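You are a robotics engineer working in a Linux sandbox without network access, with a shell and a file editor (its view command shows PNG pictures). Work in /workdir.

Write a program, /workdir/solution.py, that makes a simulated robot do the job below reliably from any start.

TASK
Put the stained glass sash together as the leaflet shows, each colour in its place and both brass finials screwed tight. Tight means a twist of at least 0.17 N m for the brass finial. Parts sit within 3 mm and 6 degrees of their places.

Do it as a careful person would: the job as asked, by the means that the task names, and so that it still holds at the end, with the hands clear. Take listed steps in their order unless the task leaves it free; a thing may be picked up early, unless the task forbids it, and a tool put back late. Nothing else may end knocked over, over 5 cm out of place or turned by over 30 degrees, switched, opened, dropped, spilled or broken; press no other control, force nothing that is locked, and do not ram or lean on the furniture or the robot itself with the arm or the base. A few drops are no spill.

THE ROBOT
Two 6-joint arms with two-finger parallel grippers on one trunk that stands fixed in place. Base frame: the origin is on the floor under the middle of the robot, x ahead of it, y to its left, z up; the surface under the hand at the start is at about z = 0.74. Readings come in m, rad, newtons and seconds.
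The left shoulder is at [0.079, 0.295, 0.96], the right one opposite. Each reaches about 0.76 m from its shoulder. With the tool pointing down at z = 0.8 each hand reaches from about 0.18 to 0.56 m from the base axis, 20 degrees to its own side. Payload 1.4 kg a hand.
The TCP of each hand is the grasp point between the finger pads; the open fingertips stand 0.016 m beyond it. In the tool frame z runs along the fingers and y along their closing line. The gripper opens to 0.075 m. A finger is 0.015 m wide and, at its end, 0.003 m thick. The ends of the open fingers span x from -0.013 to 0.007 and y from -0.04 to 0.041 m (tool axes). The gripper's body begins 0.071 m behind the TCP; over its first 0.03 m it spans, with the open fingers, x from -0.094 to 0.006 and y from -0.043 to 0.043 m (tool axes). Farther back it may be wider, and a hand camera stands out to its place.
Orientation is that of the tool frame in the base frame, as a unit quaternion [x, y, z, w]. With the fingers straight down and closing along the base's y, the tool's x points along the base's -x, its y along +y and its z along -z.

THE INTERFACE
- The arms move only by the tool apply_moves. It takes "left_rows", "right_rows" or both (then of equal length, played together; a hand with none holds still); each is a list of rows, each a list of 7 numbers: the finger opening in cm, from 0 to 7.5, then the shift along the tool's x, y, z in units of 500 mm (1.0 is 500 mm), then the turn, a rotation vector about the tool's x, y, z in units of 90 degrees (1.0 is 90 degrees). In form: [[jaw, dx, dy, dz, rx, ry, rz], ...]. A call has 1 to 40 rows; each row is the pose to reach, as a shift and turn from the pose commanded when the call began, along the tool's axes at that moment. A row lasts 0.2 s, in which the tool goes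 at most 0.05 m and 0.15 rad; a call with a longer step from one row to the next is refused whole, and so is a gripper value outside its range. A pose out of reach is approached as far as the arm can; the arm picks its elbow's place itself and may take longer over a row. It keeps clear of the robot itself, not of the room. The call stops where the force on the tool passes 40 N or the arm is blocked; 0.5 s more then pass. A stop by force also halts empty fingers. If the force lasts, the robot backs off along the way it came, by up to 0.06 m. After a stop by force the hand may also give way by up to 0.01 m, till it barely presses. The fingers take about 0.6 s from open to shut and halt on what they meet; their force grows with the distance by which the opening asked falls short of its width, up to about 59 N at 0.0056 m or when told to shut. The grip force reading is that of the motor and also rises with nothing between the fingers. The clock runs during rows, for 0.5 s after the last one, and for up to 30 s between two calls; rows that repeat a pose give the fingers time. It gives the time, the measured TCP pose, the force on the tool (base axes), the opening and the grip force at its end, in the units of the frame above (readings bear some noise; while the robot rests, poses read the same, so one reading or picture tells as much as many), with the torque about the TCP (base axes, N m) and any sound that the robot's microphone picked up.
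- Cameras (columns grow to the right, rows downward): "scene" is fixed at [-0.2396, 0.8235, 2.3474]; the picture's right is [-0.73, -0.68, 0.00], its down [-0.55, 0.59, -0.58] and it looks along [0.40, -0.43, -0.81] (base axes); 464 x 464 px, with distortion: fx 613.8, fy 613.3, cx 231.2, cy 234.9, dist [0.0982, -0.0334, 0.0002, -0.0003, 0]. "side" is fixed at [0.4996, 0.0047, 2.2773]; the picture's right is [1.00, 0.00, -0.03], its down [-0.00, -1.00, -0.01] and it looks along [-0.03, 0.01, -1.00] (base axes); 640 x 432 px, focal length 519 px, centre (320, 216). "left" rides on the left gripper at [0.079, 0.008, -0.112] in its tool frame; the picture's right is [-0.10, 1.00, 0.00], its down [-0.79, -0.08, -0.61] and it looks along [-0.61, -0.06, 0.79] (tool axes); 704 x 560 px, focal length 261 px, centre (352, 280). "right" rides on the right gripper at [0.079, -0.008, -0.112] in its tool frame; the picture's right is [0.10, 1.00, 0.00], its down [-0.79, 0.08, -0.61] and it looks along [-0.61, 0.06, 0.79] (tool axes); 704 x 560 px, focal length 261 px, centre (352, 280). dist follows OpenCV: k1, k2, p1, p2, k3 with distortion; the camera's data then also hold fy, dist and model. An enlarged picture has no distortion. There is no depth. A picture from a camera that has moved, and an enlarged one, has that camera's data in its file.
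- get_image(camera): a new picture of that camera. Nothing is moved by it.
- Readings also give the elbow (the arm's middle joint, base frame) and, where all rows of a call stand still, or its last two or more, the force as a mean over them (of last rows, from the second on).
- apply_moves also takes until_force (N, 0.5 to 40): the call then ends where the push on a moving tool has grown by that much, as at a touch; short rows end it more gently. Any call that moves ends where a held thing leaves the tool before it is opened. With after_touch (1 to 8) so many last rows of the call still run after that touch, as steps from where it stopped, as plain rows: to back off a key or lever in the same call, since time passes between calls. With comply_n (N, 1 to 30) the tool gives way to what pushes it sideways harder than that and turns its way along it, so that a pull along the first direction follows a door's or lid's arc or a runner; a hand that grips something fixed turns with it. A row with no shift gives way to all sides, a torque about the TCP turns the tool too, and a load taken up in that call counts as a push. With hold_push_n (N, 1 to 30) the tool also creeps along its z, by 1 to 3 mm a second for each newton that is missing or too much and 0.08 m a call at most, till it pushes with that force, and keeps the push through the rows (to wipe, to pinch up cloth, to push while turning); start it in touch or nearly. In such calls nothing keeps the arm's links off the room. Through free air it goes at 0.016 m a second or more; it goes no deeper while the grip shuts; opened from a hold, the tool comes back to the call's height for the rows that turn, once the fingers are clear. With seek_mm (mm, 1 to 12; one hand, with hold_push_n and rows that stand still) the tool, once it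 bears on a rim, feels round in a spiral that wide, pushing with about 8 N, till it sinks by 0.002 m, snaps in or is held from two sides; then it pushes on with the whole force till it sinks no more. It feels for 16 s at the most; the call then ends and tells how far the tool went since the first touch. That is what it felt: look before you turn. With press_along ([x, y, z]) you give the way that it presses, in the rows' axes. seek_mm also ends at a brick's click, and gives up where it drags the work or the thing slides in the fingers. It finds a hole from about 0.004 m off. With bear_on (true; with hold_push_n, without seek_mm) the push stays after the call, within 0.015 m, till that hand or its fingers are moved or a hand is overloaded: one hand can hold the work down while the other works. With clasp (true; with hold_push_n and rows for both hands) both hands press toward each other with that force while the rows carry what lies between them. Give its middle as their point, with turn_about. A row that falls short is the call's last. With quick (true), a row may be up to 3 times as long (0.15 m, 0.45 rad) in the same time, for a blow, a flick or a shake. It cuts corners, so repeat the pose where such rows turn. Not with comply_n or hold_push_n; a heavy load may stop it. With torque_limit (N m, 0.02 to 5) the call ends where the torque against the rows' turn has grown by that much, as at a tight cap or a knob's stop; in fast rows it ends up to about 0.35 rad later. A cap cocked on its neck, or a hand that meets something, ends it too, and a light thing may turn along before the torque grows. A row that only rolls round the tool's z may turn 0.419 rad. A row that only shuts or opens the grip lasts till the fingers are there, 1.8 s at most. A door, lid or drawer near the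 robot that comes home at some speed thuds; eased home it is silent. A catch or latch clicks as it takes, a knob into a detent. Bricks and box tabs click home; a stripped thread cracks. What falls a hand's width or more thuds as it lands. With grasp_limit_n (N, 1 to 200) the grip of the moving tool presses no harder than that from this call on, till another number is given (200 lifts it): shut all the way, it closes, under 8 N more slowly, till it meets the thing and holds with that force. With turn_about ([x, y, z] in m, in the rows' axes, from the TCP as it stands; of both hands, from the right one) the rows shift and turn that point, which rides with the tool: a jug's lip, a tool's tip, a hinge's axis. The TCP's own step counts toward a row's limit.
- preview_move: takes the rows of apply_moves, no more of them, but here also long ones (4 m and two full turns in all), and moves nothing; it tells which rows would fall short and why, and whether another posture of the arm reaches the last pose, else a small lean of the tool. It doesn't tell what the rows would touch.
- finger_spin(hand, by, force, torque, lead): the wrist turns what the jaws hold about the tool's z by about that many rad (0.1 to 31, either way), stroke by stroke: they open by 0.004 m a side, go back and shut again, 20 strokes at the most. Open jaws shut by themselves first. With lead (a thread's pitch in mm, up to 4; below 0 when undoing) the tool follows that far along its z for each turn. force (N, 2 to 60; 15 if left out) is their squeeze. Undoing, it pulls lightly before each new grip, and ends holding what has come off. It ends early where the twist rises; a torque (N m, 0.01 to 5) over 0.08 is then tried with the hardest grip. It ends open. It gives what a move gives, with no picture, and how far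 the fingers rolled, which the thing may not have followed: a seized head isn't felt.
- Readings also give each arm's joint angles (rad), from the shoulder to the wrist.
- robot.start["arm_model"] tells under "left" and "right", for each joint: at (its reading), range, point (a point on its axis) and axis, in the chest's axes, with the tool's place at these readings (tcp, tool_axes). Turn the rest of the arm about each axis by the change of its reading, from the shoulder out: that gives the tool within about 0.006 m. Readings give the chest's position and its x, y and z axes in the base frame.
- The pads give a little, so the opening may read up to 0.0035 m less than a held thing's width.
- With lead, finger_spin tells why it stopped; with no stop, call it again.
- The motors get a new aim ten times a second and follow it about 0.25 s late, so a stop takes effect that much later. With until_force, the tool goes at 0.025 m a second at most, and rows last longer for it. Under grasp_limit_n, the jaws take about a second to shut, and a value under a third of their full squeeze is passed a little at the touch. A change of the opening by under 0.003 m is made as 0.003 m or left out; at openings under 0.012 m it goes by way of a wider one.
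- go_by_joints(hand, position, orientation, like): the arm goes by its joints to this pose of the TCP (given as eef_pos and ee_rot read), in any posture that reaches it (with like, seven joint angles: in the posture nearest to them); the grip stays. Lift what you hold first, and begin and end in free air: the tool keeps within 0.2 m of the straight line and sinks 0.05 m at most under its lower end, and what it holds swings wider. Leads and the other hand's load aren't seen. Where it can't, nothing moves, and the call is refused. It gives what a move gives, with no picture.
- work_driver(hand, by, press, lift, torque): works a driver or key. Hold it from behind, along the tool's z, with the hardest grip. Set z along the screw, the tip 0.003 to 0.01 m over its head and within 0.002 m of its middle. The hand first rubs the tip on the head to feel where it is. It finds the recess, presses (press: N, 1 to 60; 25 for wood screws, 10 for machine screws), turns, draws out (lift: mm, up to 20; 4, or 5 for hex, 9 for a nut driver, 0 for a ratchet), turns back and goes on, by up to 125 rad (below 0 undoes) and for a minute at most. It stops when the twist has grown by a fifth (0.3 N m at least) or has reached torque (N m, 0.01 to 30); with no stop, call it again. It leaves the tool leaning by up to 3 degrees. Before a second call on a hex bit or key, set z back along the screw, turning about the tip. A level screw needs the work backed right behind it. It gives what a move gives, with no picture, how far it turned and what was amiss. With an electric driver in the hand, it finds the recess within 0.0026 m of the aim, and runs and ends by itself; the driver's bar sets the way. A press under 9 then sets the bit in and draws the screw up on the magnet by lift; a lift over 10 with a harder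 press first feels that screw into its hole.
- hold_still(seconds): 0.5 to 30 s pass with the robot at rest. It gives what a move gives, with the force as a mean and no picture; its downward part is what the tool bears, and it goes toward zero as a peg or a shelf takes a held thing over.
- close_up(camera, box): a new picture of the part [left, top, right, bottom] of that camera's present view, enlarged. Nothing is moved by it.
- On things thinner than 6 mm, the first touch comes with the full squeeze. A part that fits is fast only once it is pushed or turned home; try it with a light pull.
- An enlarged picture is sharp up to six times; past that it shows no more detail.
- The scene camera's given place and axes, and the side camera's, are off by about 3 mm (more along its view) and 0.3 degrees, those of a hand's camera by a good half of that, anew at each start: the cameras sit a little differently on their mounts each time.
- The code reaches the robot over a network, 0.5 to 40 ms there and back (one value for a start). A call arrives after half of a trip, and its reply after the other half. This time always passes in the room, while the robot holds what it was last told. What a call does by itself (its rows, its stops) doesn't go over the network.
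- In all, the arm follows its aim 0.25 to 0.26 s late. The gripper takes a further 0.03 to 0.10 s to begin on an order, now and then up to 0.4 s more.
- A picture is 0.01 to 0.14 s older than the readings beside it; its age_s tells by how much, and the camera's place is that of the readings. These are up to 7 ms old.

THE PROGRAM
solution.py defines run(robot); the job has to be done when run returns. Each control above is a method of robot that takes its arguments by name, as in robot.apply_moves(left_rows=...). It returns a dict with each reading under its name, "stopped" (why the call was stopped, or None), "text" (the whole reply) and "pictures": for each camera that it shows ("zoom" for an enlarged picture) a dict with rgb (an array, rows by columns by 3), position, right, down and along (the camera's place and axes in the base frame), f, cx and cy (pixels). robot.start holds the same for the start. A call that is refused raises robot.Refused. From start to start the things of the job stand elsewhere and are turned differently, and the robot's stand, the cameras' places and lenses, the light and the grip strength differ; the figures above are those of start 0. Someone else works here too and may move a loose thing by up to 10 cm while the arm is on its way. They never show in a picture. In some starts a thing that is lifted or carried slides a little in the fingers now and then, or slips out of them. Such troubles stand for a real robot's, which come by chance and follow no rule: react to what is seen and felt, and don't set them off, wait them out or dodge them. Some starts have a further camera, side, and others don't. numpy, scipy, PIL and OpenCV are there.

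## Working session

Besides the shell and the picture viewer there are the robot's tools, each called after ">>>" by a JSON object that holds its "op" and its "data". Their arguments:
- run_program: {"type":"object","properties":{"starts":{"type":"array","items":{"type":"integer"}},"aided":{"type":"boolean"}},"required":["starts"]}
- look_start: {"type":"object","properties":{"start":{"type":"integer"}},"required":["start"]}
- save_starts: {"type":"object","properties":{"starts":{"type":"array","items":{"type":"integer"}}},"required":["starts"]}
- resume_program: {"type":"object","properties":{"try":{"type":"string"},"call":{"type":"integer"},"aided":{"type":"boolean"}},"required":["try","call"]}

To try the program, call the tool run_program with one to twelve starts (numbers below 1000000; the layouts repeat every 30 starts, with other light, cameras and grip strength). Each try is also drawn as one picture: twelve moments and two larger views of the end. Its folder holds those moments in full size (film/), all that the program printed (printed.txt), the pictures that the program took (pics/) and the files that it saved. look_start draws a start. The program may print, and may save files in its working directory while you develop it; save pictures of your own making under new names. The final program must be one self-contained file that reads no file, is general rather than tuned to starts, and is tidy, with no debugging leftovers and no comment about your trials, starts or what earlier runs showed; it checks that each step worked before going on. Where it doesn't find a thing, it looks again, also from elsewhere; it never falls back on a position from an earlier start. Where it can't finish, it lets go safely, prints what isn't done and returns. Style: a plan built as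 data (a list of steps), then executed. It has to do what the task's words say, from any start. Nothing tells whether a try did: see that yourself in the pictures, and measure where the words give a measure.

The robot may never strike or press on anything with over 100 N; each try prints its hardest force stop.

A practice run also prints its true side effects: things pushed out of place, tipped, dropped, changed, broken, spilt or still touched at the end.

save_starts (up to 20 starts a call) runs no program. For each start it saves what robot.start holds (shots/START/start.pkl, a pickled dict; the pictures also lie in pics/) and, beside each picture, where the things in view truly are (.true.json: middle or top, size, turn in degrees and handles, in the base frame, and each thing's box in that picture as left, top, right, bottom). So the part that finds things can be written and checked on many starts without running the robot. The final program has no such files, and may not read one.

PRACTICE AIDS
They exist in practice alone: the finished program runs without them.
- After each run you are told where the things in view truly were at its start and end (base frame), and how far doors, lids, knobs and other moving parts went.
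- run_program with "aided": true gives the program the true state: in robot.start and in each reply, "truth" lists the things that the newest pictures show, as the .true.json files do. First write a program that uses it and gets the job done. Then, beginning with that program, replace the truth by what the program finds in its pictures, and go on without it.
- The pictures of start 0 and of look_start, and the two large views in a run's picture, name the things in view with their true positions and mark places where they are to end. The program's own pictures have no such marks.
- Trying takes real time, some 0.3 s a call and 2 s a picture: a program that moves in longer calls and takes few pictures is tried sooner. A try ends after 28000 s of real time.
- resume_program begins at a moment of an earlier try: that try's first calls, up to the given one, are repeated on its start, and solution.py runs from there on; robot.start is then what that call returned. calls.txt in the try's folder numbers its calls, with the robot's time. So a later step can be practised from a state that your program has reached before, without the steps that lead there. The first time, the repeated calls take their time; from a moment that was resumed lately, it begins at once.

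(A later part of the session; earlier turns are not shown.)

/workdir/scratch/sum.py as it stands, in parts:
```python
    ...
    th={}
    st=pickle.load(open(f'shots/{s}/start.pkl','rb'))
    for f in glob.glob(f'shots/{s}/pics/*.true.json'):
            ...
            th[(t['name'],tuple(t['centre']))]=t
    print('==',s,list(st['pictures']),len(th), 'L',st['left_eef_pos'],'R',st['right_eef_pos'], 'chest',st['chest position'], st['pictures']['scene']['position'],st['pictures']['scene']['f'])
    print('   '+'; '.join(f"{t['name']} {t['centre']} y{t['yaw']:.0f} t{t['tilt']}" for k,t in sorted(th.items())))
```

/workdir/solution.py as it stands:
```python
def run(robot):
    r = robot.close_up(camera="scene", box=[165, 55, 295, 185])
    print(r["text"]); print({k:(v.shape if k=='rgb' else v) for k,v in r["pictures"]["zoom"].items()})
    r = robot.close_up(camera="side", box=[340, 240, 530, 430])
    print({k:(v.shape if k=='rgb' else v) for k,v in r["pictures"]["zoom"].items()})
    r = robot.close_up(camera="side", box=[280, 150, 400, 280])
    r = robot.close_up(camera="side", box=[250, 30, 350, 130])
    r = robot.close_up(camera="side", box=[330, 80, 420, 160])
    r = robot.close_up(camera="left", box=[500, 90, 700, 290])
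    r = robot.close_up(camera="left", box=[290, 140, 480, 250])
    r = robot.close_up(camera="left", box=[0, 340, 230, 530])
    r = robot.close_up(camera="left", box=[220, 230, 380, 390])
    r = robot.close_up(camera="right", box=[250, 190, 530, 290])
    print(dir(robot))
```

View /workdir/runs/004_start0/film.png

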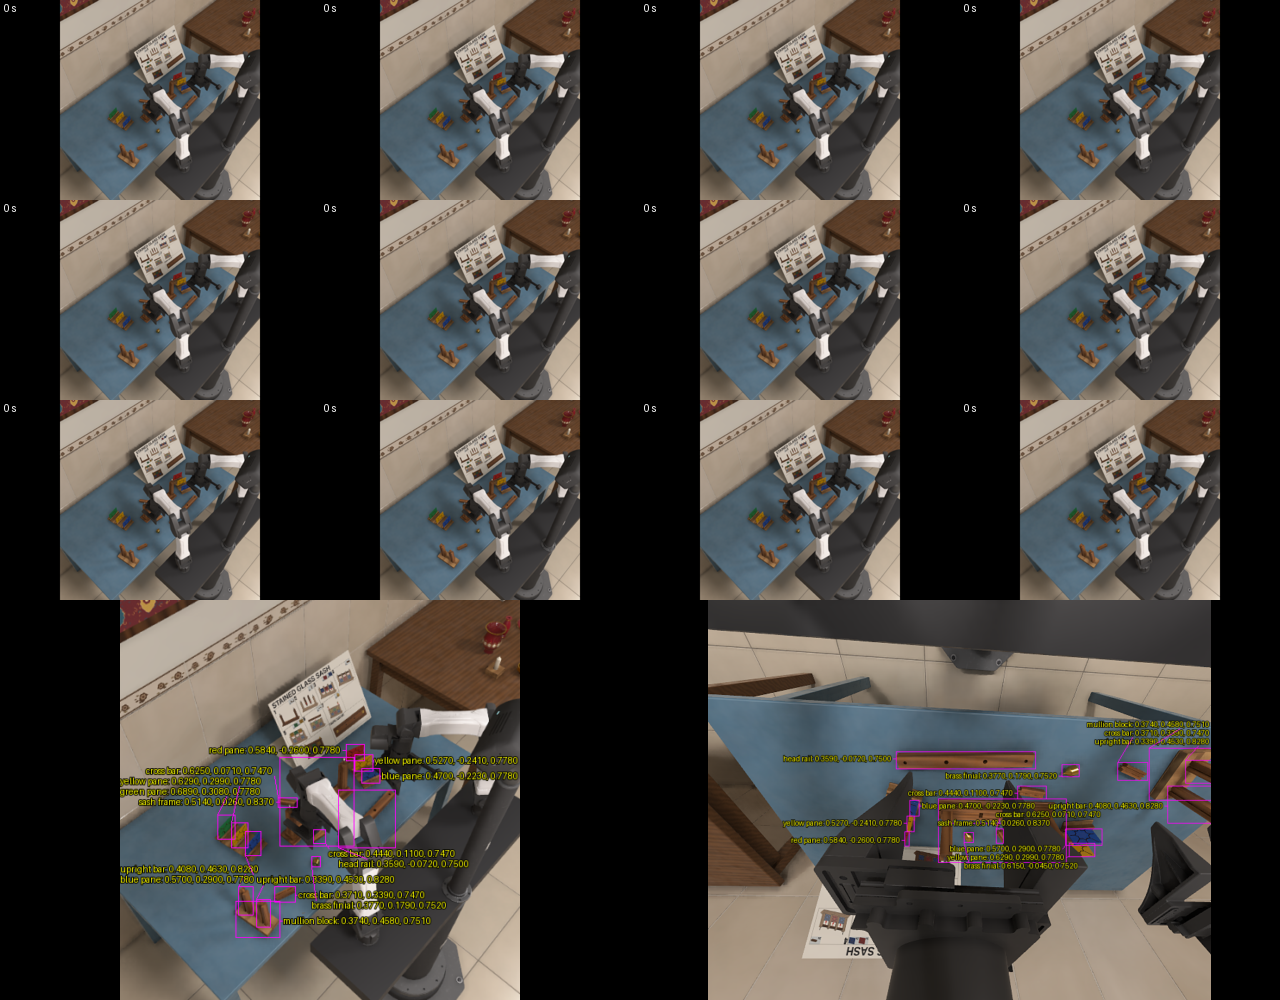

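View /workdir/runs/004_start0/pics/001_zoom.png

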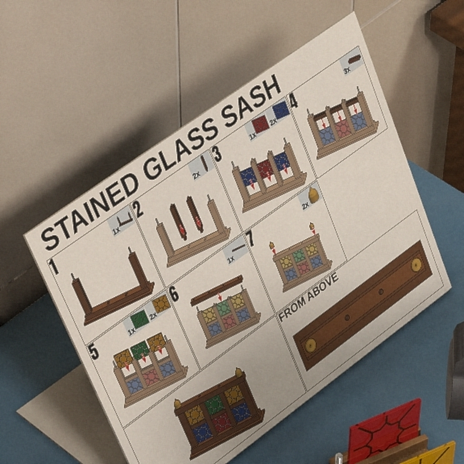

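View /workdir/runs/004_start0/pics/003_zoom.png

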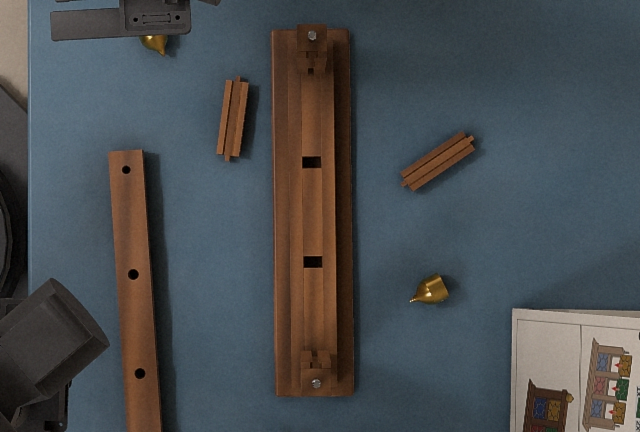

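View /workdir/runs/004_start0/pics/006_zoom.png

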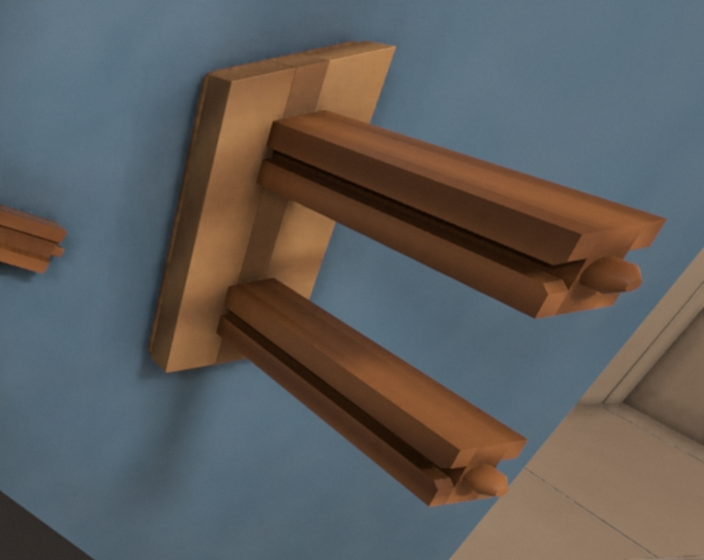

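View /workdir/runs/004_start0/pics/007_zoom.png

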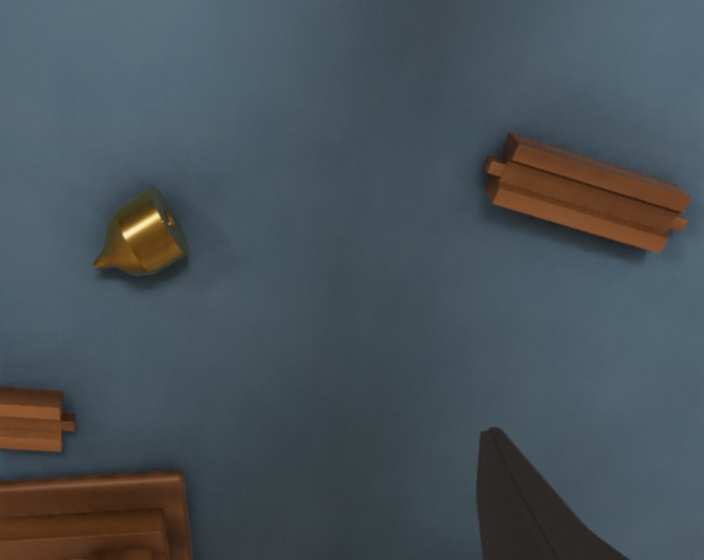

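View /workdir/runs/004_start0/pics/008_zoom.png

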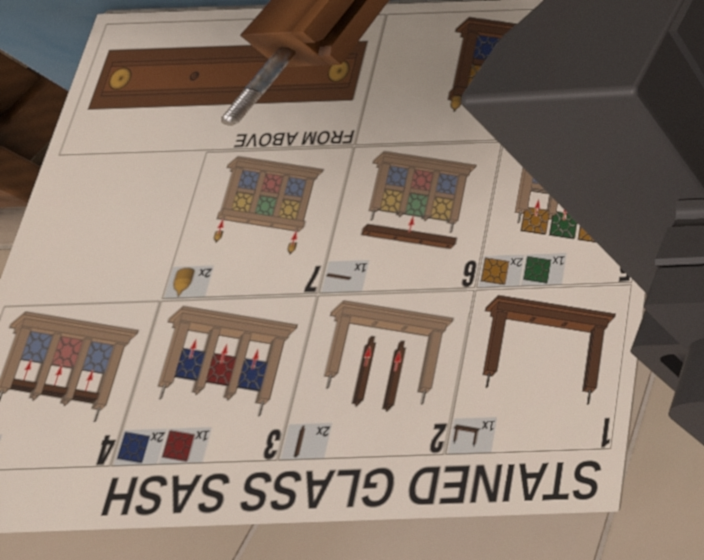

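```bash
cd /workdir; cat > scratch/mont.py <<'E'
import pickle,numpy as np,cv2
def proj(c,P):
    d=np.asarray(P)-c['position']; return np.stack([d@c['right'],d@c['down']],-1)/(d@c['along'])[...,None]*c['f']+[c['cx'],c['cy']]
tiles=[]
xs=np.arange(0.15,1.02,0.0035); ys=np.arange(-0.7,0.7,0.0035)
X,Y=np.meshgrid(xs[::-1],ys[::-1],indexing='ij')
P=np.stack([X,Y,np.full_like(X,0.75)],-1)
for s in range(30):
    st=pickle.load(open(f'shots/{s}/start.pkl','rb'))
    c=st['pictures']['side']
    uv=proj(c,P).astype(np.float32)
    im=cv2.remap(c['rgb'],uv[...,0],uv[...,1],cv2.INTER_LINEAR)
    cv2.putText(im,str(s),(5,20),0,0.7,(255,255,0),2)
    tiles.append(im)
    print(s,c['position'],c['f'],c['rgb'].shape,st['pictures']['left']['f'],st['pictures']['left']['rgb'].shape,st['pictures']['scene']['rgb'].shape)
for k in range(2):
    T=tiles[k*15:k*15+15]+[tiles[0]*0]
    cv2.imwrite(f'scratch/m{k}.png',np.vstack([np.hstack(T[i*4:i*4+4]) for i in range(4)])[...,::-1])
E
python3 scratch/mont.py
```

```text
0 [0.4996 0.0047 2.2773] 519.2 (432, 640, 3) 260.6 (560, 704, 3) (464, 464, 3)
1 [0.5763 0.2962 1.9348] 407.2 (432, 640, 3) 260.6 (560, 704, 3) (464, 464, 3)
2 [ 0.068  -0.226   2.1962] 593.5 (432, 640, 3) 260.6 (560, 704, 3) (464, 464, 3)
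3 [0.5039 0.2144 2.2903] 593.5 (432, 640, 3) 260.6 (560, 704, 3) (464, 464, 3)
4 [-0.0072 -0.0085  2.2003] 593.5 (432, 640, 3) 260.6 (560, 704, 3) (464, 464, 3)
5 [-0.0489  1.3407  1.9341] 593.5 (432, 640, 3) 260.6 (560, 704, 3) (464, 464, 3)
6 [-0.2132 -1.1767  2.0612] 593.5 (432, 640, 3) 260.6 (560, 704, 3) (464, 464, 3)
7 [-0.0043 -0.2058  2.2358] 593.5 (432, 640, 3) 260.6 (560, 704, 3) (464, 464, 3)
8 [-0.1183 -0.1711  2.2164] 593.5 (432, 640, 3) 260.6 (560, 704, 3) (464, 464, 3)
9 [ 0.1963 -0.0562  1.9726] 538.8 (432, 640, 3) 260.6 (560, 704, 3) (464, 464, 3)
10 [0.5947 0.014  2.0034] 407.8 (432, 640, 3) 260.6 (560, 704, 3) (464, 464, 3)
11 [ 0.2144 -0.2576  1.8806] 457.8 (432, 640, 3) 260.6 (560, 704, 3) (464, 464, 3)
12 [ 0.1286 -0.5966  1.6192] 460.6 (432, 640, 3) 260.6 (560, 704, 3) (464, 464, 3)
13 [ 0.2816 -0.0612  1.8437] 566.7 (432, 640, 3) 260.6 (560, 704, 3) (464, 464, 3)
14 [-0.0114  0.1108  2.2289] 593.5 (432, 640, 3) 260.6 (560, 704, 3) (464, 464, 3)
15 [0.6344 0.0547 1.9645] 411.2 (432, 640, 3) 260.6 (560, 704, 3) (464, 464, 3)
16 [ 0.0333 -0.0955  2.2153] 593.5 (432, 640, 3) 260.6 (560, 704, 3) (464, 464, 3)
17 [ 0.1141 -0.0484  1.8387] 593.5 (432, 640, 3) 260.6 (560, 704, 3) (464, 464, 3)
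18 [ 0.2047 -0.2236  1.8767] 593.5 (432, 640, 3) 260.6 (560, 704, 3) (464, 464, 3)
19 [ 0.0472 -0.2874  2.1777] 593.5 (432, 640, 3) 260.6 (560, 704, 3) (464, 464, 3)
20 [ 0.2487 -0.063   1.9943] 477.5 (432, 640, 3) 260.6 (560, 704, 3) (464, 464, 3)
21 [ 0.7608 -0.0162  2.2607] 593.5 (432, 640, 3) 260.6 (560, 704, 3) (464, 464, 3)
22 [ 0.158  -0.1726  1.9422] 478.0 (432, 640, 3) 260.6 (560, 704, 3) (464, 464, 3)
23 [ 0.2367 -0.0822  1.964 ] 474.5 (432, 640, 3) 260.6 (560, 704, 3) (464, 464, 3)
24 [ 0.1431 -0.3966  1.8744] 555.2 (432, 640, 3) 260.6 (560, 704, 3) (464, 464, 3)
25 [ 0.2591 -0.0457  1.8834] 495.9 (432, 640, 3) 260.6 (560, 704, 3) (464, 464, 3)
26 [ 0.0669 -0.1828  1.9539] 498.9 (432, 640, 3) 260.6 (560, 704, 3) (464, 464, 3)
27 [-0.0292  0.2722  2.2279] 593.5 (432, 640, 3) 260.6 (560, 704, 3) (464, 464, 3)
28 [ 0.2145 -0.1489  1.8439] 573.9 (432, 640, 3) 260.6 (560, 704, 3) (464, 464, 3)
29 [ 0.2101 -0.1425  1.8861] 509.8 (432, 640, 3) 260.6 (560, 704, 3) (464, 464, 3)
```

View /workdir/scratch/m0.png

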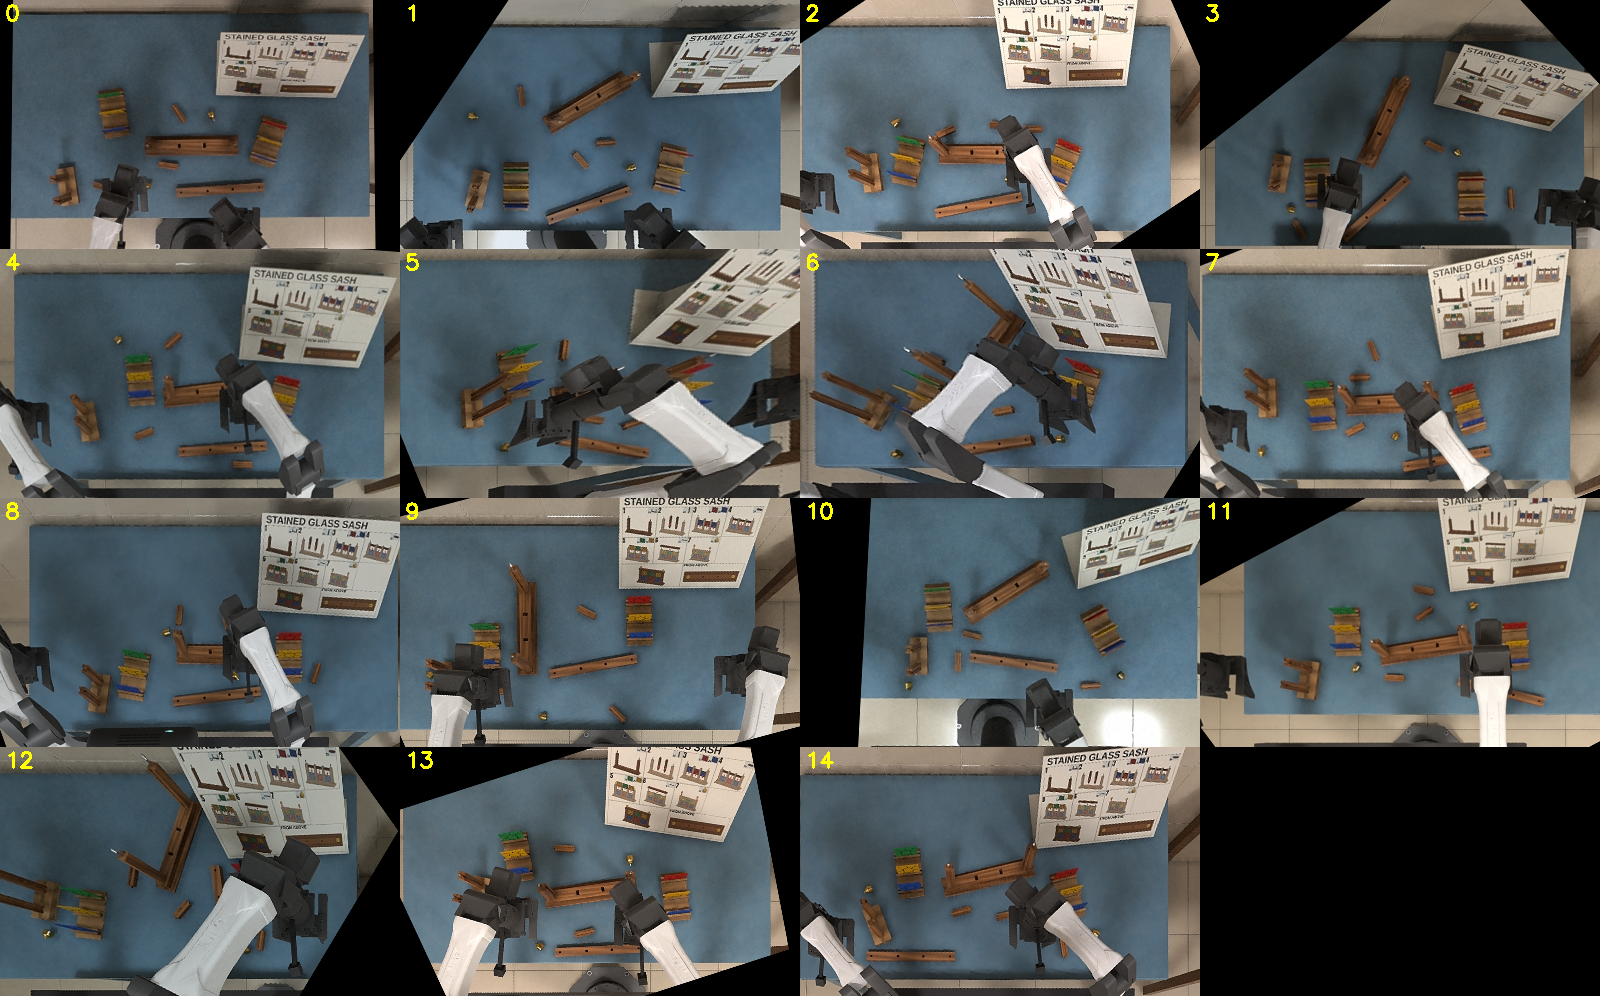

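View /workdir/scratch/m1.png

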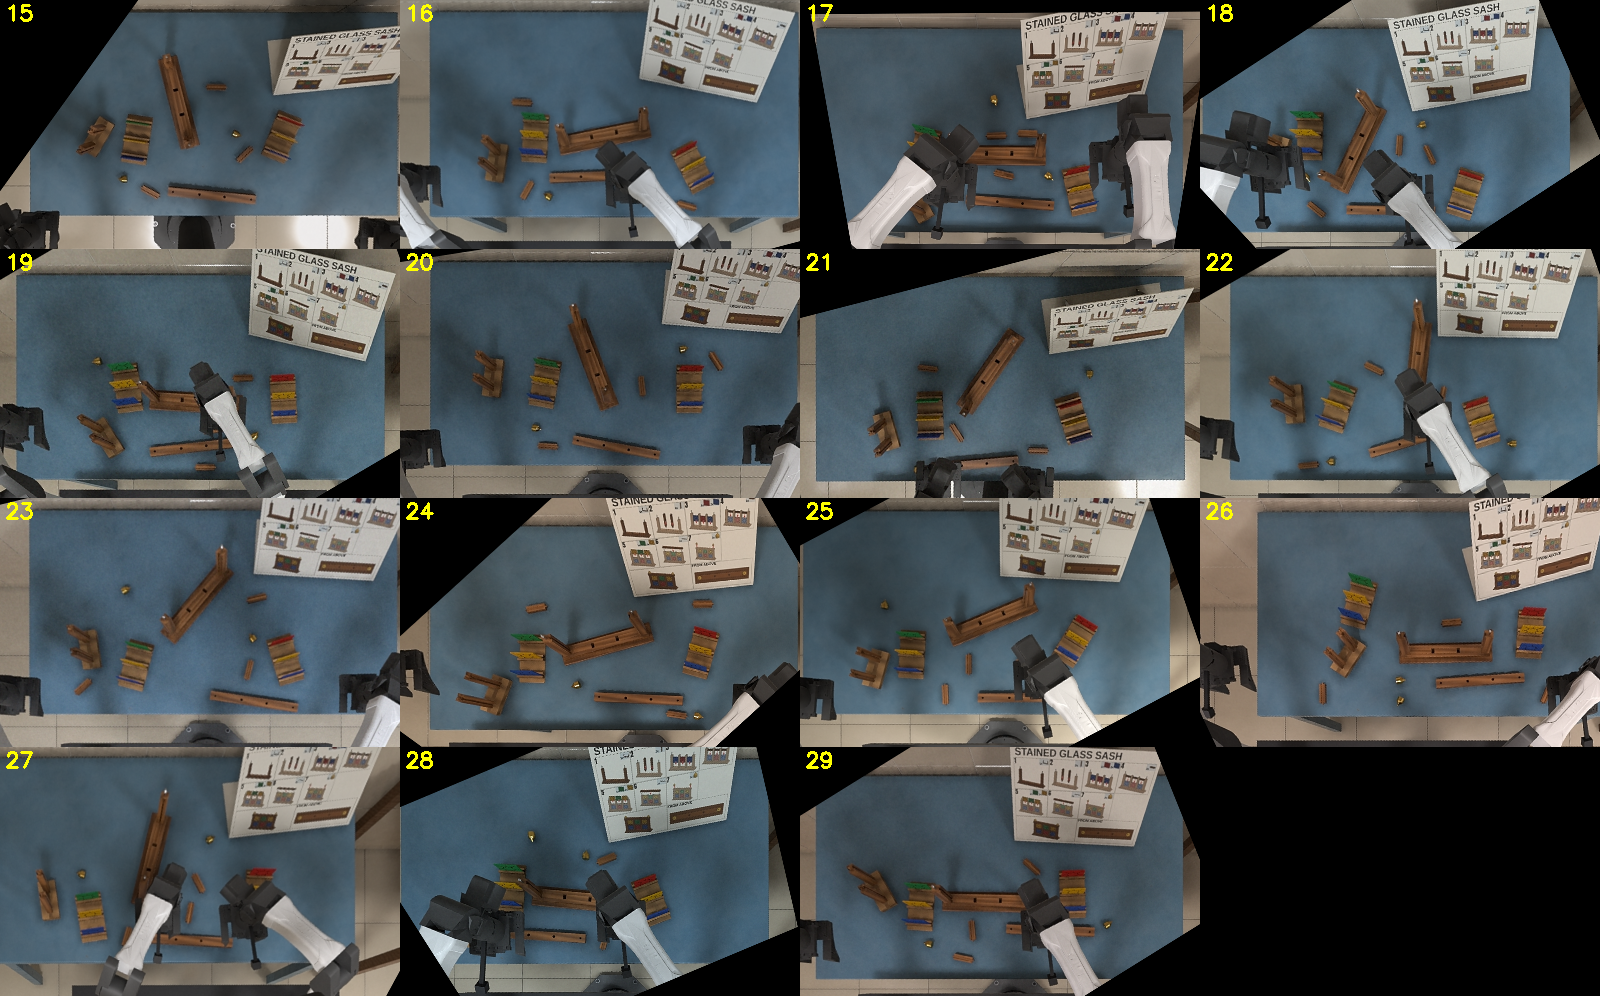

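```bash
cd /workdir
python3 - <<'E'
import pickle,numpy as np
np.set_printoptions(precision=4,suppress=True,linewidth=200)
for s in [0,1,5,9,17,24]:
    st=pickle.load(open(f'shots/{s}/start.pkl','rb'))
    for h in ['left','right']:
        m=st['arm_model'][h]; P=np.array(m['point']); q=np.array(m['at']); A=np.array(m['axis']); T=np.array(m['tool_axes']); tcp=np.array(m['tcp'])
        er=np.cross(A[1],[0,0,1])
        a=q[1]; u=np.sin(a)*er+np.cos(a)*np.array([0,0,1]); 
        b=q[1]+q[3]; v=np.sin(b)*er+np.cos(b)*np.array([0,0,1]); vn=-np.cos(b)*er+np.sin(b)*np.array([0,0,1])
        c=b+q[4]; w=np.sin(c)*er+np.cos(c)*np.array([0,0,1]); wn=-np.cos(c)*er+np.sin(c)*np.array([0,0,1])
        W6=P[4]+((P[5]-P[4])@w)*w
        print(s,h,P[0],np.array([(P[1]-P[0])@er,(P[3]-P[1])@u,np.linalg.norm(P[3]-P[1]),(P[4]-P[3])@v,(P[4]-P[3])@vn,(P[5]-P[4])@w,(P[5]-P[4])@wn]),T@(P[6]-W6),T@(tcp-W6), (np.array(st[h+'_eef_pos'])-tcp), q-np.array(st[h+'_joint angles']))
        from scipy.spatial.transform import Rotation as R
        Rm=R.from_quat(st[h+'_ee_rot']).as_matrix(); c=st['pictures'][h]
        print('    cam',Rm.T@(c['position']-st[h+'_eef_pos']),Rm.T@c['right'],Rm.T@c['down'],Rm.T@c['along'])
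E
```

```text
0 left [ 0.06    0.3    -0.0409] [0.02   0.264  0.264  0.245  0.06   0.074  0.0394] [0.     0.0001 0.0353] [0.0441 0.0001 0.1663] [ 0.0001 -0.0001  0.9599] [-0.0014 -0.0001  0.      0.0005  0.0002 -0.0011 -0.0012]
    cam [ 0.0795  0.0075 -0.1135] [-0.0994  0.995  -0.0011] [-0.7875 -0.0793 -0.6113] [-0.6083 -0.0598  0.7915]
0 right [ 0.06   -0.3    -0.0409] [0.02   0.264  0.264  0.2449 0.0601 0.0741 0.0394] [ 0.     -0.0001  0.0352] [ 0.0439 -0.      0.1663] [0.0001 0.0001 0.9598] [ 0.0001  0.0001  0.      0.0012  0.     -0.     -0.0012]
    cam [ 0.0794 -0.0081 -0.1115] [ 0.0943  0.9956 -0.0017] [-0.7876  0.0735 -0.6118] [-0.609  0.059  0.791]
1 left [ 0.06    0.3    -0.0409] [0.02   0.264  0.264  0.245  0.06   0.074  0.0395] [-0.     -0.      0.0353] [0.044  0.     0.1663] [-0.0002  0.      0.9603] [-0.0003  0.0003  0.     -0.0005  0.0006 -0.0005 -0.0005]
    cam [ 0.0792  0.0081 -0.113 ] [-0.0972  0.9953  0.0015] [-0.7867 -0.0759 -0.6128] [-0.6098 -0.0607  0.7903]
1 right [ 0.06   -0.3    -0.0409] [0.02   0.264  0.264  0.245  0.06   0.074  0.0395] [-0.0001 -0.      0.0353] [ 0.0439 -0.0001  0.1663] [0.   0.   0.96] [-0.001   0.0006  0.     -0.0009 -0.0004  0.0002  0.0003]
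    cam [ 0.0795 -0.0076 -0.1113] [0.0965 0.9953 0.0004] [-0.7861  0.0764 -0.6133] [-0.6106  0.059   0.7898]
5 left [ 0.06    0.3    -0.0409] [0.02   0.264  0.264  0.245  0.06   0.074  0.0395] [-0.      0.      0.0353] [0.0441 0.     0.1662] [-0.0001 -0.0001  0.9601] [-0.0007 -0.0009  0.      0.0001  0.0013 -0.0001 -0.0006]
    cam [ 0.0783  0.0074 -0.1131] [-0.0984  0.9952 -0.0008] [-0.7859 -0.0782 -0.6133] [-0.6104 -0.0596  0.7898]
5 right [ 0.06   -0.3    -0.0409] [0.02   0.264  0.264  0.245  0.06   0.074  0.0395] [-0.0001 -0.0001  0.0353] [ 0.0439 -0.0001  0.1662] [0.     0.     0.9601] [-0.0007  0.001   0.      0.0002 -0.0005  0.0002 -0.0013]
    cam [ 0.0784 -0.0079 -0.1111] [ 0.0971  0.9953 -0.0008] [-0.7871  0.0763 -0.6122] [-0.6091  0.06    0.7908]
9 left [ 0.06    0.3    -0.0409] [0.02   0.264  0.264  0.245  0.06   0.074  0.0395] [-0.     -0.      0.0353] [ 0.044  -0.      0.1664] [-0.0001 -0.0001  0.9599] [-0.0004  0.0007  0.     -0.0004 -0.0013 -0.0001  0.0003]
    cam [ 0.0793  0.0076 -0.1134] [-0.0972  0.9953 -0.0006] [-0.7867 -0.0772 -0.6125] [-0.6097 -0.0592  0.7905]
9 right [ 0.06   -0.3    -0.0409] [0.02   0.264  0.264  0.245  0.06   0.074  0.0395] [-0.0001 -0.      0.0353] [0.044  0.     0.1663] [0.     0.     0.9601] [ 0.0004  0.0001  0.     -0.0001 -0.0004  0.0004 -0.0003]
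    cam [ 0.0788 -0.0081 -0.1113] [ 0.0986  0.9952 -0.0005] [-0.7874  0.0777 -0.6115] [-0.6085  0.0607  0.7912]
17 left [ 0.06    0.3    -0.0409] [0.02   0.264  0.264  0.2451 0.06   0.074  0.0394] [0.0001 0.     0.0353] [0.044  0.     0.1663] [-0.0001  0.      0.96  ] [-0.0006 -0.0011  0.      0.0007  0.0008  0.0007 -0.0005]
    cam [ 0.0789  0.0078 -0.113 ] [-0.0978  0.9953  0.0003] [-0.7868 -0.0772 -0.6123] [-0.6093 -0.0601  0.7906]
17 right [ 0.06   -0.3    -0.0409] [0.02   0.264  0.264  0.245  0.06   0.074  0.0395] [ 0.0001 -0.      0.0353] [ 0.044  -0.      0.1663] [0.     0.0001 0.9601] [ 0.0002 -0.0008  0.     -0.0008  0.0008  0.0005 -0.0008]
    cam [ 0.0789 -0.0081 -0.1116] [ 0.0975  0.9952 -0.0008] [-0.7874  0.0765 -0.6117] [-0.6088  0.0602  0.7911]
24 left [ 0.06    0.3    -0.0409] [0.02   0.264  0.264  0.245  0.06   0.0739 0.0395] [-0.0001  0.      0.0354] [ 0.044  -0.      0.1663] [-0.0002  0.      0.9601] [-0.0002  0.0008  0.      0.0001  0.0005  0.0003  0.0012]
    cam [ 0.079   0.0082 -0.113 ] [-0.0959  0.9954  0.0001] [-0.7861 -0.0756 -0.6135] [-0.6107 -0.059   0.7897]
24 right [ 0.06   -0.3    -0.0409] [0.0199 0.264  0.264  0.2451 0.0601 0.074  0.0395] [0.0001 0.     0.0353] [ 0.044  -0.      0.1663] [ 0.     -0.0002  0.9598] [ 0.      0.0003  0.     -0.0005  0.0001  0.0004  0.001 ]
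    cam [ 0.0792 -0.0073 -0.1116] [0.0985 0.9952 0.0014] [-0.7871  0.0788 -0.6118] [-0.609   0.0591  0.791 ]
```

```bash
cd /workdir; mkdir -p dev; cat > dev/kin.py <<'E'
import numpy as np
from scipy.spatial.transform import Rotation

UP = np.array([0.0, 0.0, 1.0])
SIDE = {"left": 1.0, "right": -1.0}
JOINT_LO = np.array([-2.583, -1.536, 0.035, -1.536, 0.035, -2.059])
JOINT_HI = np.array([3.019, 2.059, 3.054, 1.536, 3.107, 2.059])
UPPER_ARM, FOREARM, FOREARM_BEND = 0.264, np.hypot(0.245, 0.06), np.arctan2(0.06, 0.245)
WRIST_LINK, TCP_FROM_WRIST = 0.074, np.array([0.044, 0.0, 0.1663])
SHOULDER_Z, SHOULDER_OUT = 0.96, 0.02

def rot(axis, angle):
    return Rotation.from_rotvec(np.asarray(axis, float) * angle).as_matrix()

def pose(R=None, p=(0, 0, 0)):
    T = np.eye(4)
    if R is not None:
        T[:3, :3] = R
    T[:3, 3] = p
    return T

def inv(T):
    return pose(T[:3, :3].T, -T[:3, :3].T @ T[:3, 3])

def arm_base(hand):
    return np.array([0.06, 0.3 * SIDE[hand], SHOULDER_Z])

def fk(hand, q):
    s = SIDE[hand]
    a = -s * q[0]
    er, et = np.array([np.cos(a), np.sin(a), 0]), np.array([-np.sin(a), np.cos(a), 0])
    d = lambda t: np.sin(t) * er + np.cos(t) * UP
    sh = arm_base(hand) + SHOULDER_OUT * er
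    el = sh + UPPER_ARM * d(q[1])
    w5 = el + FOREARM * d(q[1] + q[2] - FOREARM_BEND)
    t = q[1] + q[2] + q[3]
    w6 = w5 + WRIST_LINK * d(t)
    R0 = np.column_stack([np.cross(et, d(t)), et, d(t)])
    R = R0 @ rot([1, 0, 0], -s * (q[4] - np.pi / 2)) @ rot([0, 0, 1], -s * q[5])
    return pose(R, w6 + R @ TCP_FROM_WRIST), np.array([sh, el, w5, w6])

def ik(hand, T):
    s = SIDE[hand]
    R = T[:3, :3]
    w6 = T[:3, 3] - R @ TCP_FROM_WRIST - arm_base(hand)
    a = np.arctan2(w6[1], w6[0])
    er, et = np.array([np.cos(a), np.sin(a), 0]), np.array([-np.sin(a), np.cos(a), 0])
    z = R[:, 2]
    t = np.arctan2(z @ er, z[2]) % (2 * np.pi)
    q5 = np.pi / 2 + s * np.arcsin(np.clip(z @ et, -1, 1))
    r, h = w6 @ er - SHOULDER_OUT - WRIST_LINK * np.sin(t), w6[2] - WRIST_LINK * np.cos(t)
    c = (r * r + h * h - UPPER_ARM ** 2 - FOREARM ** 2) / (2 * UPPER_ARM * FOREARM)
    if abs(c) > 1:
        return None
    bend = np.arccos(c)
    q1 = np.arctan2(r, h) - np.arctan2(FOREARM * np.sin(bend), UPPER_ARM + FOREARM * c)
    q2 = bend + FOREARM_BEND
    d = np.sin(t) * er + np.cos(t) * UP
    R1 = np.column_stack([np.cross(et, d), et, d]) @ rot([1, 0, 0], -s * (q5 - np.pi / 2))
    q6 = -s * np.arctan2(R[:, 0] @ R1[:, 1], R[:, 0] @ R1[:, 0])
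    return np.array([-s * a, q1, q2, t - q1 - q2, q5, q6])
E
cat > scratch/t1.py <<'E'
import sys; sys.path.insert(0,'dev')
from kin import *
import pickle
np.set_printoptions(precision=4,suppress=True,linewidth=200)
for s in [0,1,5,9]:
    st=pickle.load(open(f'shots/{s}/start.pkl','rb'))
    for h in ['left','right']:
        m=st['arm_model'][h]; q=np.delete(m['at'],2)
        T,_=fk(h,q)
        print(T[:3,3]-[0,0,.96]-m['tcp'], np.abs(T[:3,:3].T-np.array(m['tool_axes'])).max(), ik(h,T)-q)
E
python3 scratch/t1.py
```

```text
[ 0. -0. -0.] 8.79772661942082e-05 [ 0. -0.  0. -0.  0.  0.]
[-0. -0.  0.] 6.209131527811895e-05 [ 0. -0.  0. -0.  0.  0.]
[-0. -0.  0.] 0.00011595397810343095 [0. 0. 0. 0. 0. 0.]
[-0.      0.0001 -0.    ] 5.62490730589265e-05 [-0.  0. -0. -0.  0. -0.]
[ 0.  0. -0.] 6.02857730917063e-05 [ 0.  0. -0.  0.  0.  0.]
[-0.  0. -0.] 7.413005060338124e-05 [ 0. -0.  0. -0.  0.  0.]
[0.     0.     0.0001] 9.858216585377846e-05 [ 0.  0. -0. -0.  0.  0.]
[-0. -0. -0.] 0.00012383273676600144 [-0. -0.  0. -0.  0. -0.]
```

```bash
cd /workdir; cat > dev/ex_base.py <<'E'
import pickle, time
np.set_printoptions(precision=4, suppress=True, linewidth=200)
DOWN = np.diag([-1.0, 1.0, -1.0])
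def tool(p, yaw=0, tilt=0, lean=0):
    return pose(rot(UP, np.radians(yaw)) @ DOWN @ rot([0, 1, 0], -np.radians(tilt)) @ rot([1, 0, 0], np.radians(lean)), p)
def rv(R): return Rotation.from_matrix(R).as_rotvec()
class Ex:
    def __init__(s, robot):
        s.r = robot; s.last = robot.start; s.log = []; s.n = 0
        s.cmd = {h: s.meas(h) for h in SIDE}; s.jaw = {h: 7.5 for h in SIDE}
    def meas(s, h):
        return pose(Rotation.from_quat(s.last[h + "_ee_rot"]).as_matrix(), s.last[h + "_eef_pos"])
    def move(s, h, T, jaw=None, step=0.04, hold=1, quiet=False, **kw):
        if jaw is not None: s.jaw[h] = jaw
        D = inv(s.cmd[h]) @ T
        w = rv(D[:3, :3])
        n = max(1, int(np.ceil(max(np.linalg.norm(D[:3, 3]) / step, np.linalg.norm(w) / 0.13))))
        rows = [[s.jaw[h], *(D[:3, 3] * f / 0.5), *(w * f / (np.pi / 2))] for f in list(np.arange(1, n + 1) / n) + [1] * hold]
        t0 = time.time()
        r = s.r.apply_moves(**{h + "_rows": [[float(v) for v in x] for x in rows]}, **kw)
        s.last = r; s.cmd[h] = T; s.n += 1
        M = s.meas(h)
        s.log.append(dict(kind='move', hand=h, cmd=T, r={k: v for k, v in r.items() if k != 'pictures'}))
        if not quiet: print(s.n, h, "t", r["t"], "stop", r["stopped"], "err mm", (M[:3, 3] - T[:3, 3]) * 1000, "deg", np.degrees(rv(M[:3, :3] @ T[:3, :3].T)), "F", r[h + "_wrist_force"], 'w', r[h+'_grip_width'], list(r.get("pictures", {})), "ik", ik(h, T) is not None, 'wall %.1f' % (time.time() - t0))
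        return r
    def pic(s, cam, box=None, tag=''):
        t0 = time.time()
        r = s.r.get_image(camera=cam) if box is None else s.r.close_up(camera=cam, box=[int(b) for b in box])
        s.n += 1
        p = r["pictures"][cam if box is None else "zoom"]
        s.log.append(dict(kind='pic', n=s.n, cam=cam, tag=tag, box=box, pic={k: v for k, v in p.items()}, truth=r.get('truth'), r={k: v for k, v in s.last.items() if k != 'pictures'}))
        print(s.n, 'pic', cam, tag, 'wall %.1f' % (time.time() - t0))
        return p
    def zoom_at(s, cam, p0, P, half, tag=''):
        d = np.asarray(P) - p0['position']
        u, v = np.array([d @ p0['right'], d @ p0['down']]) / (d @ p0['along']) * p0['f'] + [p0['cx'], p0['cy']]
        H, W = p0['rgb'].shape[:2]
        hw, hh = half * W / H, half
        u = np.clip(u, hw, W - hw); v = np.clip(v, hh, H - hh)
        return s.pic(cam, [u - hw, v - hh, u + hw, v + hh], tag)
    def save(s):
        for e in s.log:
            if e['kind'] == 'pic': e['pic'].pop('rgb', None)
        pickle.dump(s.log, open('log.pkl', 'wb'))
E
cat > dev/ex1.py <<'E'
def run(robot):
    e = Ex(robot)
    r = e.move("right", tool([0.25, -0.40, 1.0], -20)); print(r["text"]); print(r.keys())
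    # frame from left hand
    for k, (p, yaw, tilt) in enumerate([((0.36, 0.10, 0.95), -30, 10), ((0.42, 0.05, 0.90), -10, 25), ((0.46, 0.16, 0.97), -10, 25), ((0.51, 0.20, 0.98), -80, 15), ((0.50, 0.10, 0.98), -70, 25)]):
        e.move("left", tool(p, yaw, tilt))
        p0 = e.pic("left", tag='frame')
        if k in (1, 4): e.zoom_at("left", p0, (0.514, 0.07, 0.77), 70, 'mortise')
        if k in (2, 3): e.zoom_at("left", p0, (0.514, 0.164, 0.91), 70, 'stile')
        if k in (0, 4): e.zoom_at("left", p0, (0.514, -0.11, 0.9), 55, 'far stile')
    # rack
    e.move("left", tool((0.48, 0.28, 0.95), 0, 15))
    e.move("left", tool((0.53, 0.27, 0.86), 0, 15))
    p0 = e.pic("left", tag='rack'); e.zoom_at("left", p0, (0.6, 0.295, 0.77), 110, 'rack')
    e.move("left", tool((0.56, 0.33, 0.87), -70, 15, 0))
    p0 = e.pic("left", tag='rack')
    # small steps
    T = tool((0.38, 0.25, 0.93), -30, 0)
    e.move("left", T)
    for ax in range(3):
        for d in [1, 1, 1, 1, 1, -1, -1, -1, -1, -1]:
            T = T.copy(); T[ax, 3] += d * 0.001
            e.move("left", T, hold=0)
    # grippers seen by each other
    e.move("left", tool((0.36, 0.08, 0.92), 0, 0), jaw=7.5)
    e.move("right", tool((0.33, -0.14, 0.97), 90, 35))
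    e.pic("right", tag='gripper')
    e.move("left", tool((0.36, 0.08, 0.92), 0, 0), jaw=0.4, hold=4)
    e.pic("right", tag='gripper'); e.pic("left", tag='closed')
    e.move("left", tool((0.36, 0.08, 0.92), -90, 0))
    e.pic("right", tag='gripper')
    e.save()
E
cat dev/kin.py dev/ex_base.py dev/ex1.py > solution.py
```

```text
(no output)
```

>>> {"op": "run_program", "data": {"starts": [0], "aided": true}}

```text
start 0: the program ran to its end; ended at 53 s after 62 calls; force stops 0; side effects: none; picture: runs/005_start0/film.png
truly, at the start (base frame, m): sash frame middle [0.514, 0.026, 0.837], turned -90.0 degrees; upright bar middle [0.339, 0.453, 0.828], turned -82.0 degrees; upright bar middle [0.408, 0.463, 0.828], turned -82.0 degrees; blue pane middle [0.57, 0.29, 0.778], turned -81.0 degrees; red pane middle [0.584, -0.26, 0.778], turned -108.0 degrees; blue pane middle [0.47, -0.223, 0.778], turned -108.0 degrees; yellow pane middle [0.527, -0.241, 0.778], turned -108.0 degrees; green pane middle [0.689, 0.308, 0.778], turned -81.0 degrees; yellow pane middle [0.629, 0.299, 0.778], turned -81.0 degrees; cross bar middle [0.371, 0.339, 0.747], turned -109.0 degrees; cross bar middle [0.444, 0.11, 0.747], turned -98.0 degrees; cross bar middle [0.625, 0.071, 0.747], turned 34.0 degrees; head rail middle [0.359, -0.072, 0.75], turned 94.0 degrees; brass finial middle [0.377, 0.179, 0.752], turned -73.0 degrees; brass finial middle [0.615, -0.045, 0.752], turned -154.0 degrees; mullion block middle [0.374, 0.458, 0.751], turned -82.0 degrees
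truly, at the end (base frame, m): sash frame middle [0.514, 0.026, 0.837], turned -90.0 degrees; upright bar middle [0.339, 0.453, 0.828], turned -82.0 degrees; upright bar middle [0.408, 0.463, 0.828], turned -82.0 degrees; blue pane middle [0.57, 0.29, 0.778], turned -81.0 degrees; red pane middle [0.584, -0.26, 0.778], turned -108.0 degrees; blue pane middle [0.47, -0.223, 0.778], turned -108.0 degrees; yellow pane middle [0.527, -0.241, 0.778], turned -108.0 degrees; green pane middle [0.689, 0.308, 0.778], turned -81.0 degrees; yellow pane middle [0.629, 0.299, 0.778], turned -81.0 degrees; cross bar middle [0.371, 0.339, 0.747], turned -109.0 degrees; cross bar middle [0.444, 0.11, 0.747], turned -98.0 degrees; cross bar middle [0.625, 0.071, 0.747], turned 34.0 degrees; head rail middle [0.359, -0.072, 0.75], turned 94.0 degrees; brass finial middle [0.377, 0.179, 0.752], turned -73.0 degrees; brass finial middle [0.615, -0.045, 0.752], turned -154.0 degrees; pane rack middle [0.527, -0.241, 0.75], turned -108.0 degrees
 None err mm [-3.3 -5.9 -5.6] deg [-0.8047  0.0969  1.5105] F [1.3, -0.3, 0.3] w 0.075 [] ik True wall 0.5
41 left t 32.6 stop None err mm [-3.4 -5.1 -5.6] deg [-0.8047  0.0969  1.5105] F [2.1, -1.0, 0.7] w 0.075 [] ik True wall 0.5
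42 left t 33.4 stop None err mm [-3.4 -4.5 -5.4] deg [-0.8045  0.0969  1.3994] F [1.8, -0.7, -0.2] w 0.075 [] ik True wall 0.6
43 left t 34.1 stop None err mm [-3.5 -3.8 -5.4] deg [-0.8043  0.0969  1.2884] F [1.9, 0.5, -0.6] w 0.075 [] ik True wall 0.7
44 left t 34.8 stop None err mm [-3.6 -3.2 -5.4] deg [-0.8045  0.0969  1.3994] F [1.6, 0.4, -0.7] w 0.075 [] ik True wall 0.9
45 left t 35.5 stop None err mm [-3.8 -3.3 -6.3] deg [-0.8045  0.0969  1.3994] F [0.8, 0.3, -0.6] w 0.075 [] ik True wall 0.5
46 left t 36.2 stop None err mm [-4.2 -3.1 -7.2] deg [-0.6641  0.178   1.3994] F [0.6, 0.3, -1.2] w 0.075 [] ik True wall 0.6
47 left t 37.0 stop None err mm [-4.1 -3.1 -8.2] deg [-0.6641  0.178   1.3994] F [-0.5, 1.1, -1.6] w 0.075 [] ik True wall 0.6
48 left t 37.7 stop None err mm [-4.8 -3.1 -9. ] deg [-0.7155  0.429   1.3994] F [-1.0, 0.1, -1.7] w 0.075 [] ik True wall 0.6
49 left t 38.4 stop None err mm [-5.  -3.1 -8.9] deg [-0.7155  0.429   1.3994] F [-1.3, 0.4, -2.2] w 0.075 [] ik True wall 0.5
50 left t 39.1 stop None err mm [-4.8 -3.2 -8. ] deg [-0.7155  0.429   1.3994] F [0.3, 0.4, -0.9] w 0.075 [] ik True wall 0.6
51 left t 39.9 stop None err mm [-4.8 -3.2 -7. ] deg [-0.7155  0.429   1.3994] F [1.1, 0.2, 0.0] w 0.075 [] ik True wall 0.8
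52 left t 40.6 stop None err mm [-4.7 -3.3 -6. ] deg [-0.7155  0.429   1.3994] F [0.5, 0.2, -0.9] w 0.075 [] ik True wall 0.5
53 left t 41.3 stop None err mm [-4.4 -3.5 -5.1] deg [-0.6345  0.2886  1.3994] F [1.6, -0.1, -0.2] w 0.075 [] ik True wall 0.5
54 left t 42.0 stop None err mm [-3.7 -3.3 -4.1] deg [-0.8045  0.0969  1.3994] F [1.9, 0.5, 0.5] w 0.075 [] ik True wall 0.5
55 left t 43.8 stop None err mm [ 0.7 -4.  -1. ] deg [-0.6875 -0.6875  1.2604] F [-2.8, 2.8, -0.8] w 0.075 [] ik True wall 1.1
56 right t 47.7 stop None err mm [-4.2 -4.3 -2. ] deg [-0.7171  0.6785 -0.8051] F [-3.4, -1.0, -1.4] w 0.075 [] ik True wall 2.7
57 pic right gripper wall 1.5
58 left t 49.6 stop None err mm [ 1.2 -3.9 -0.9] deg [-0.6875 -0.9167  1.2604] F [-2.1, 1.3, -0.9] w 0.0037 [] ik True wall 1.4
59 pic right gripper wall 1.0
60 pic left closed wall 0.7
61 left t 53.0 stop None err mm [ 2.2 -3.5 -5.3] deg [0.4052 0.081  1.9448] F [3.4, -2.3, 0.9] w 0.0037 [] ik True wall 2.1
62 pic right gripper wall 0.9
```

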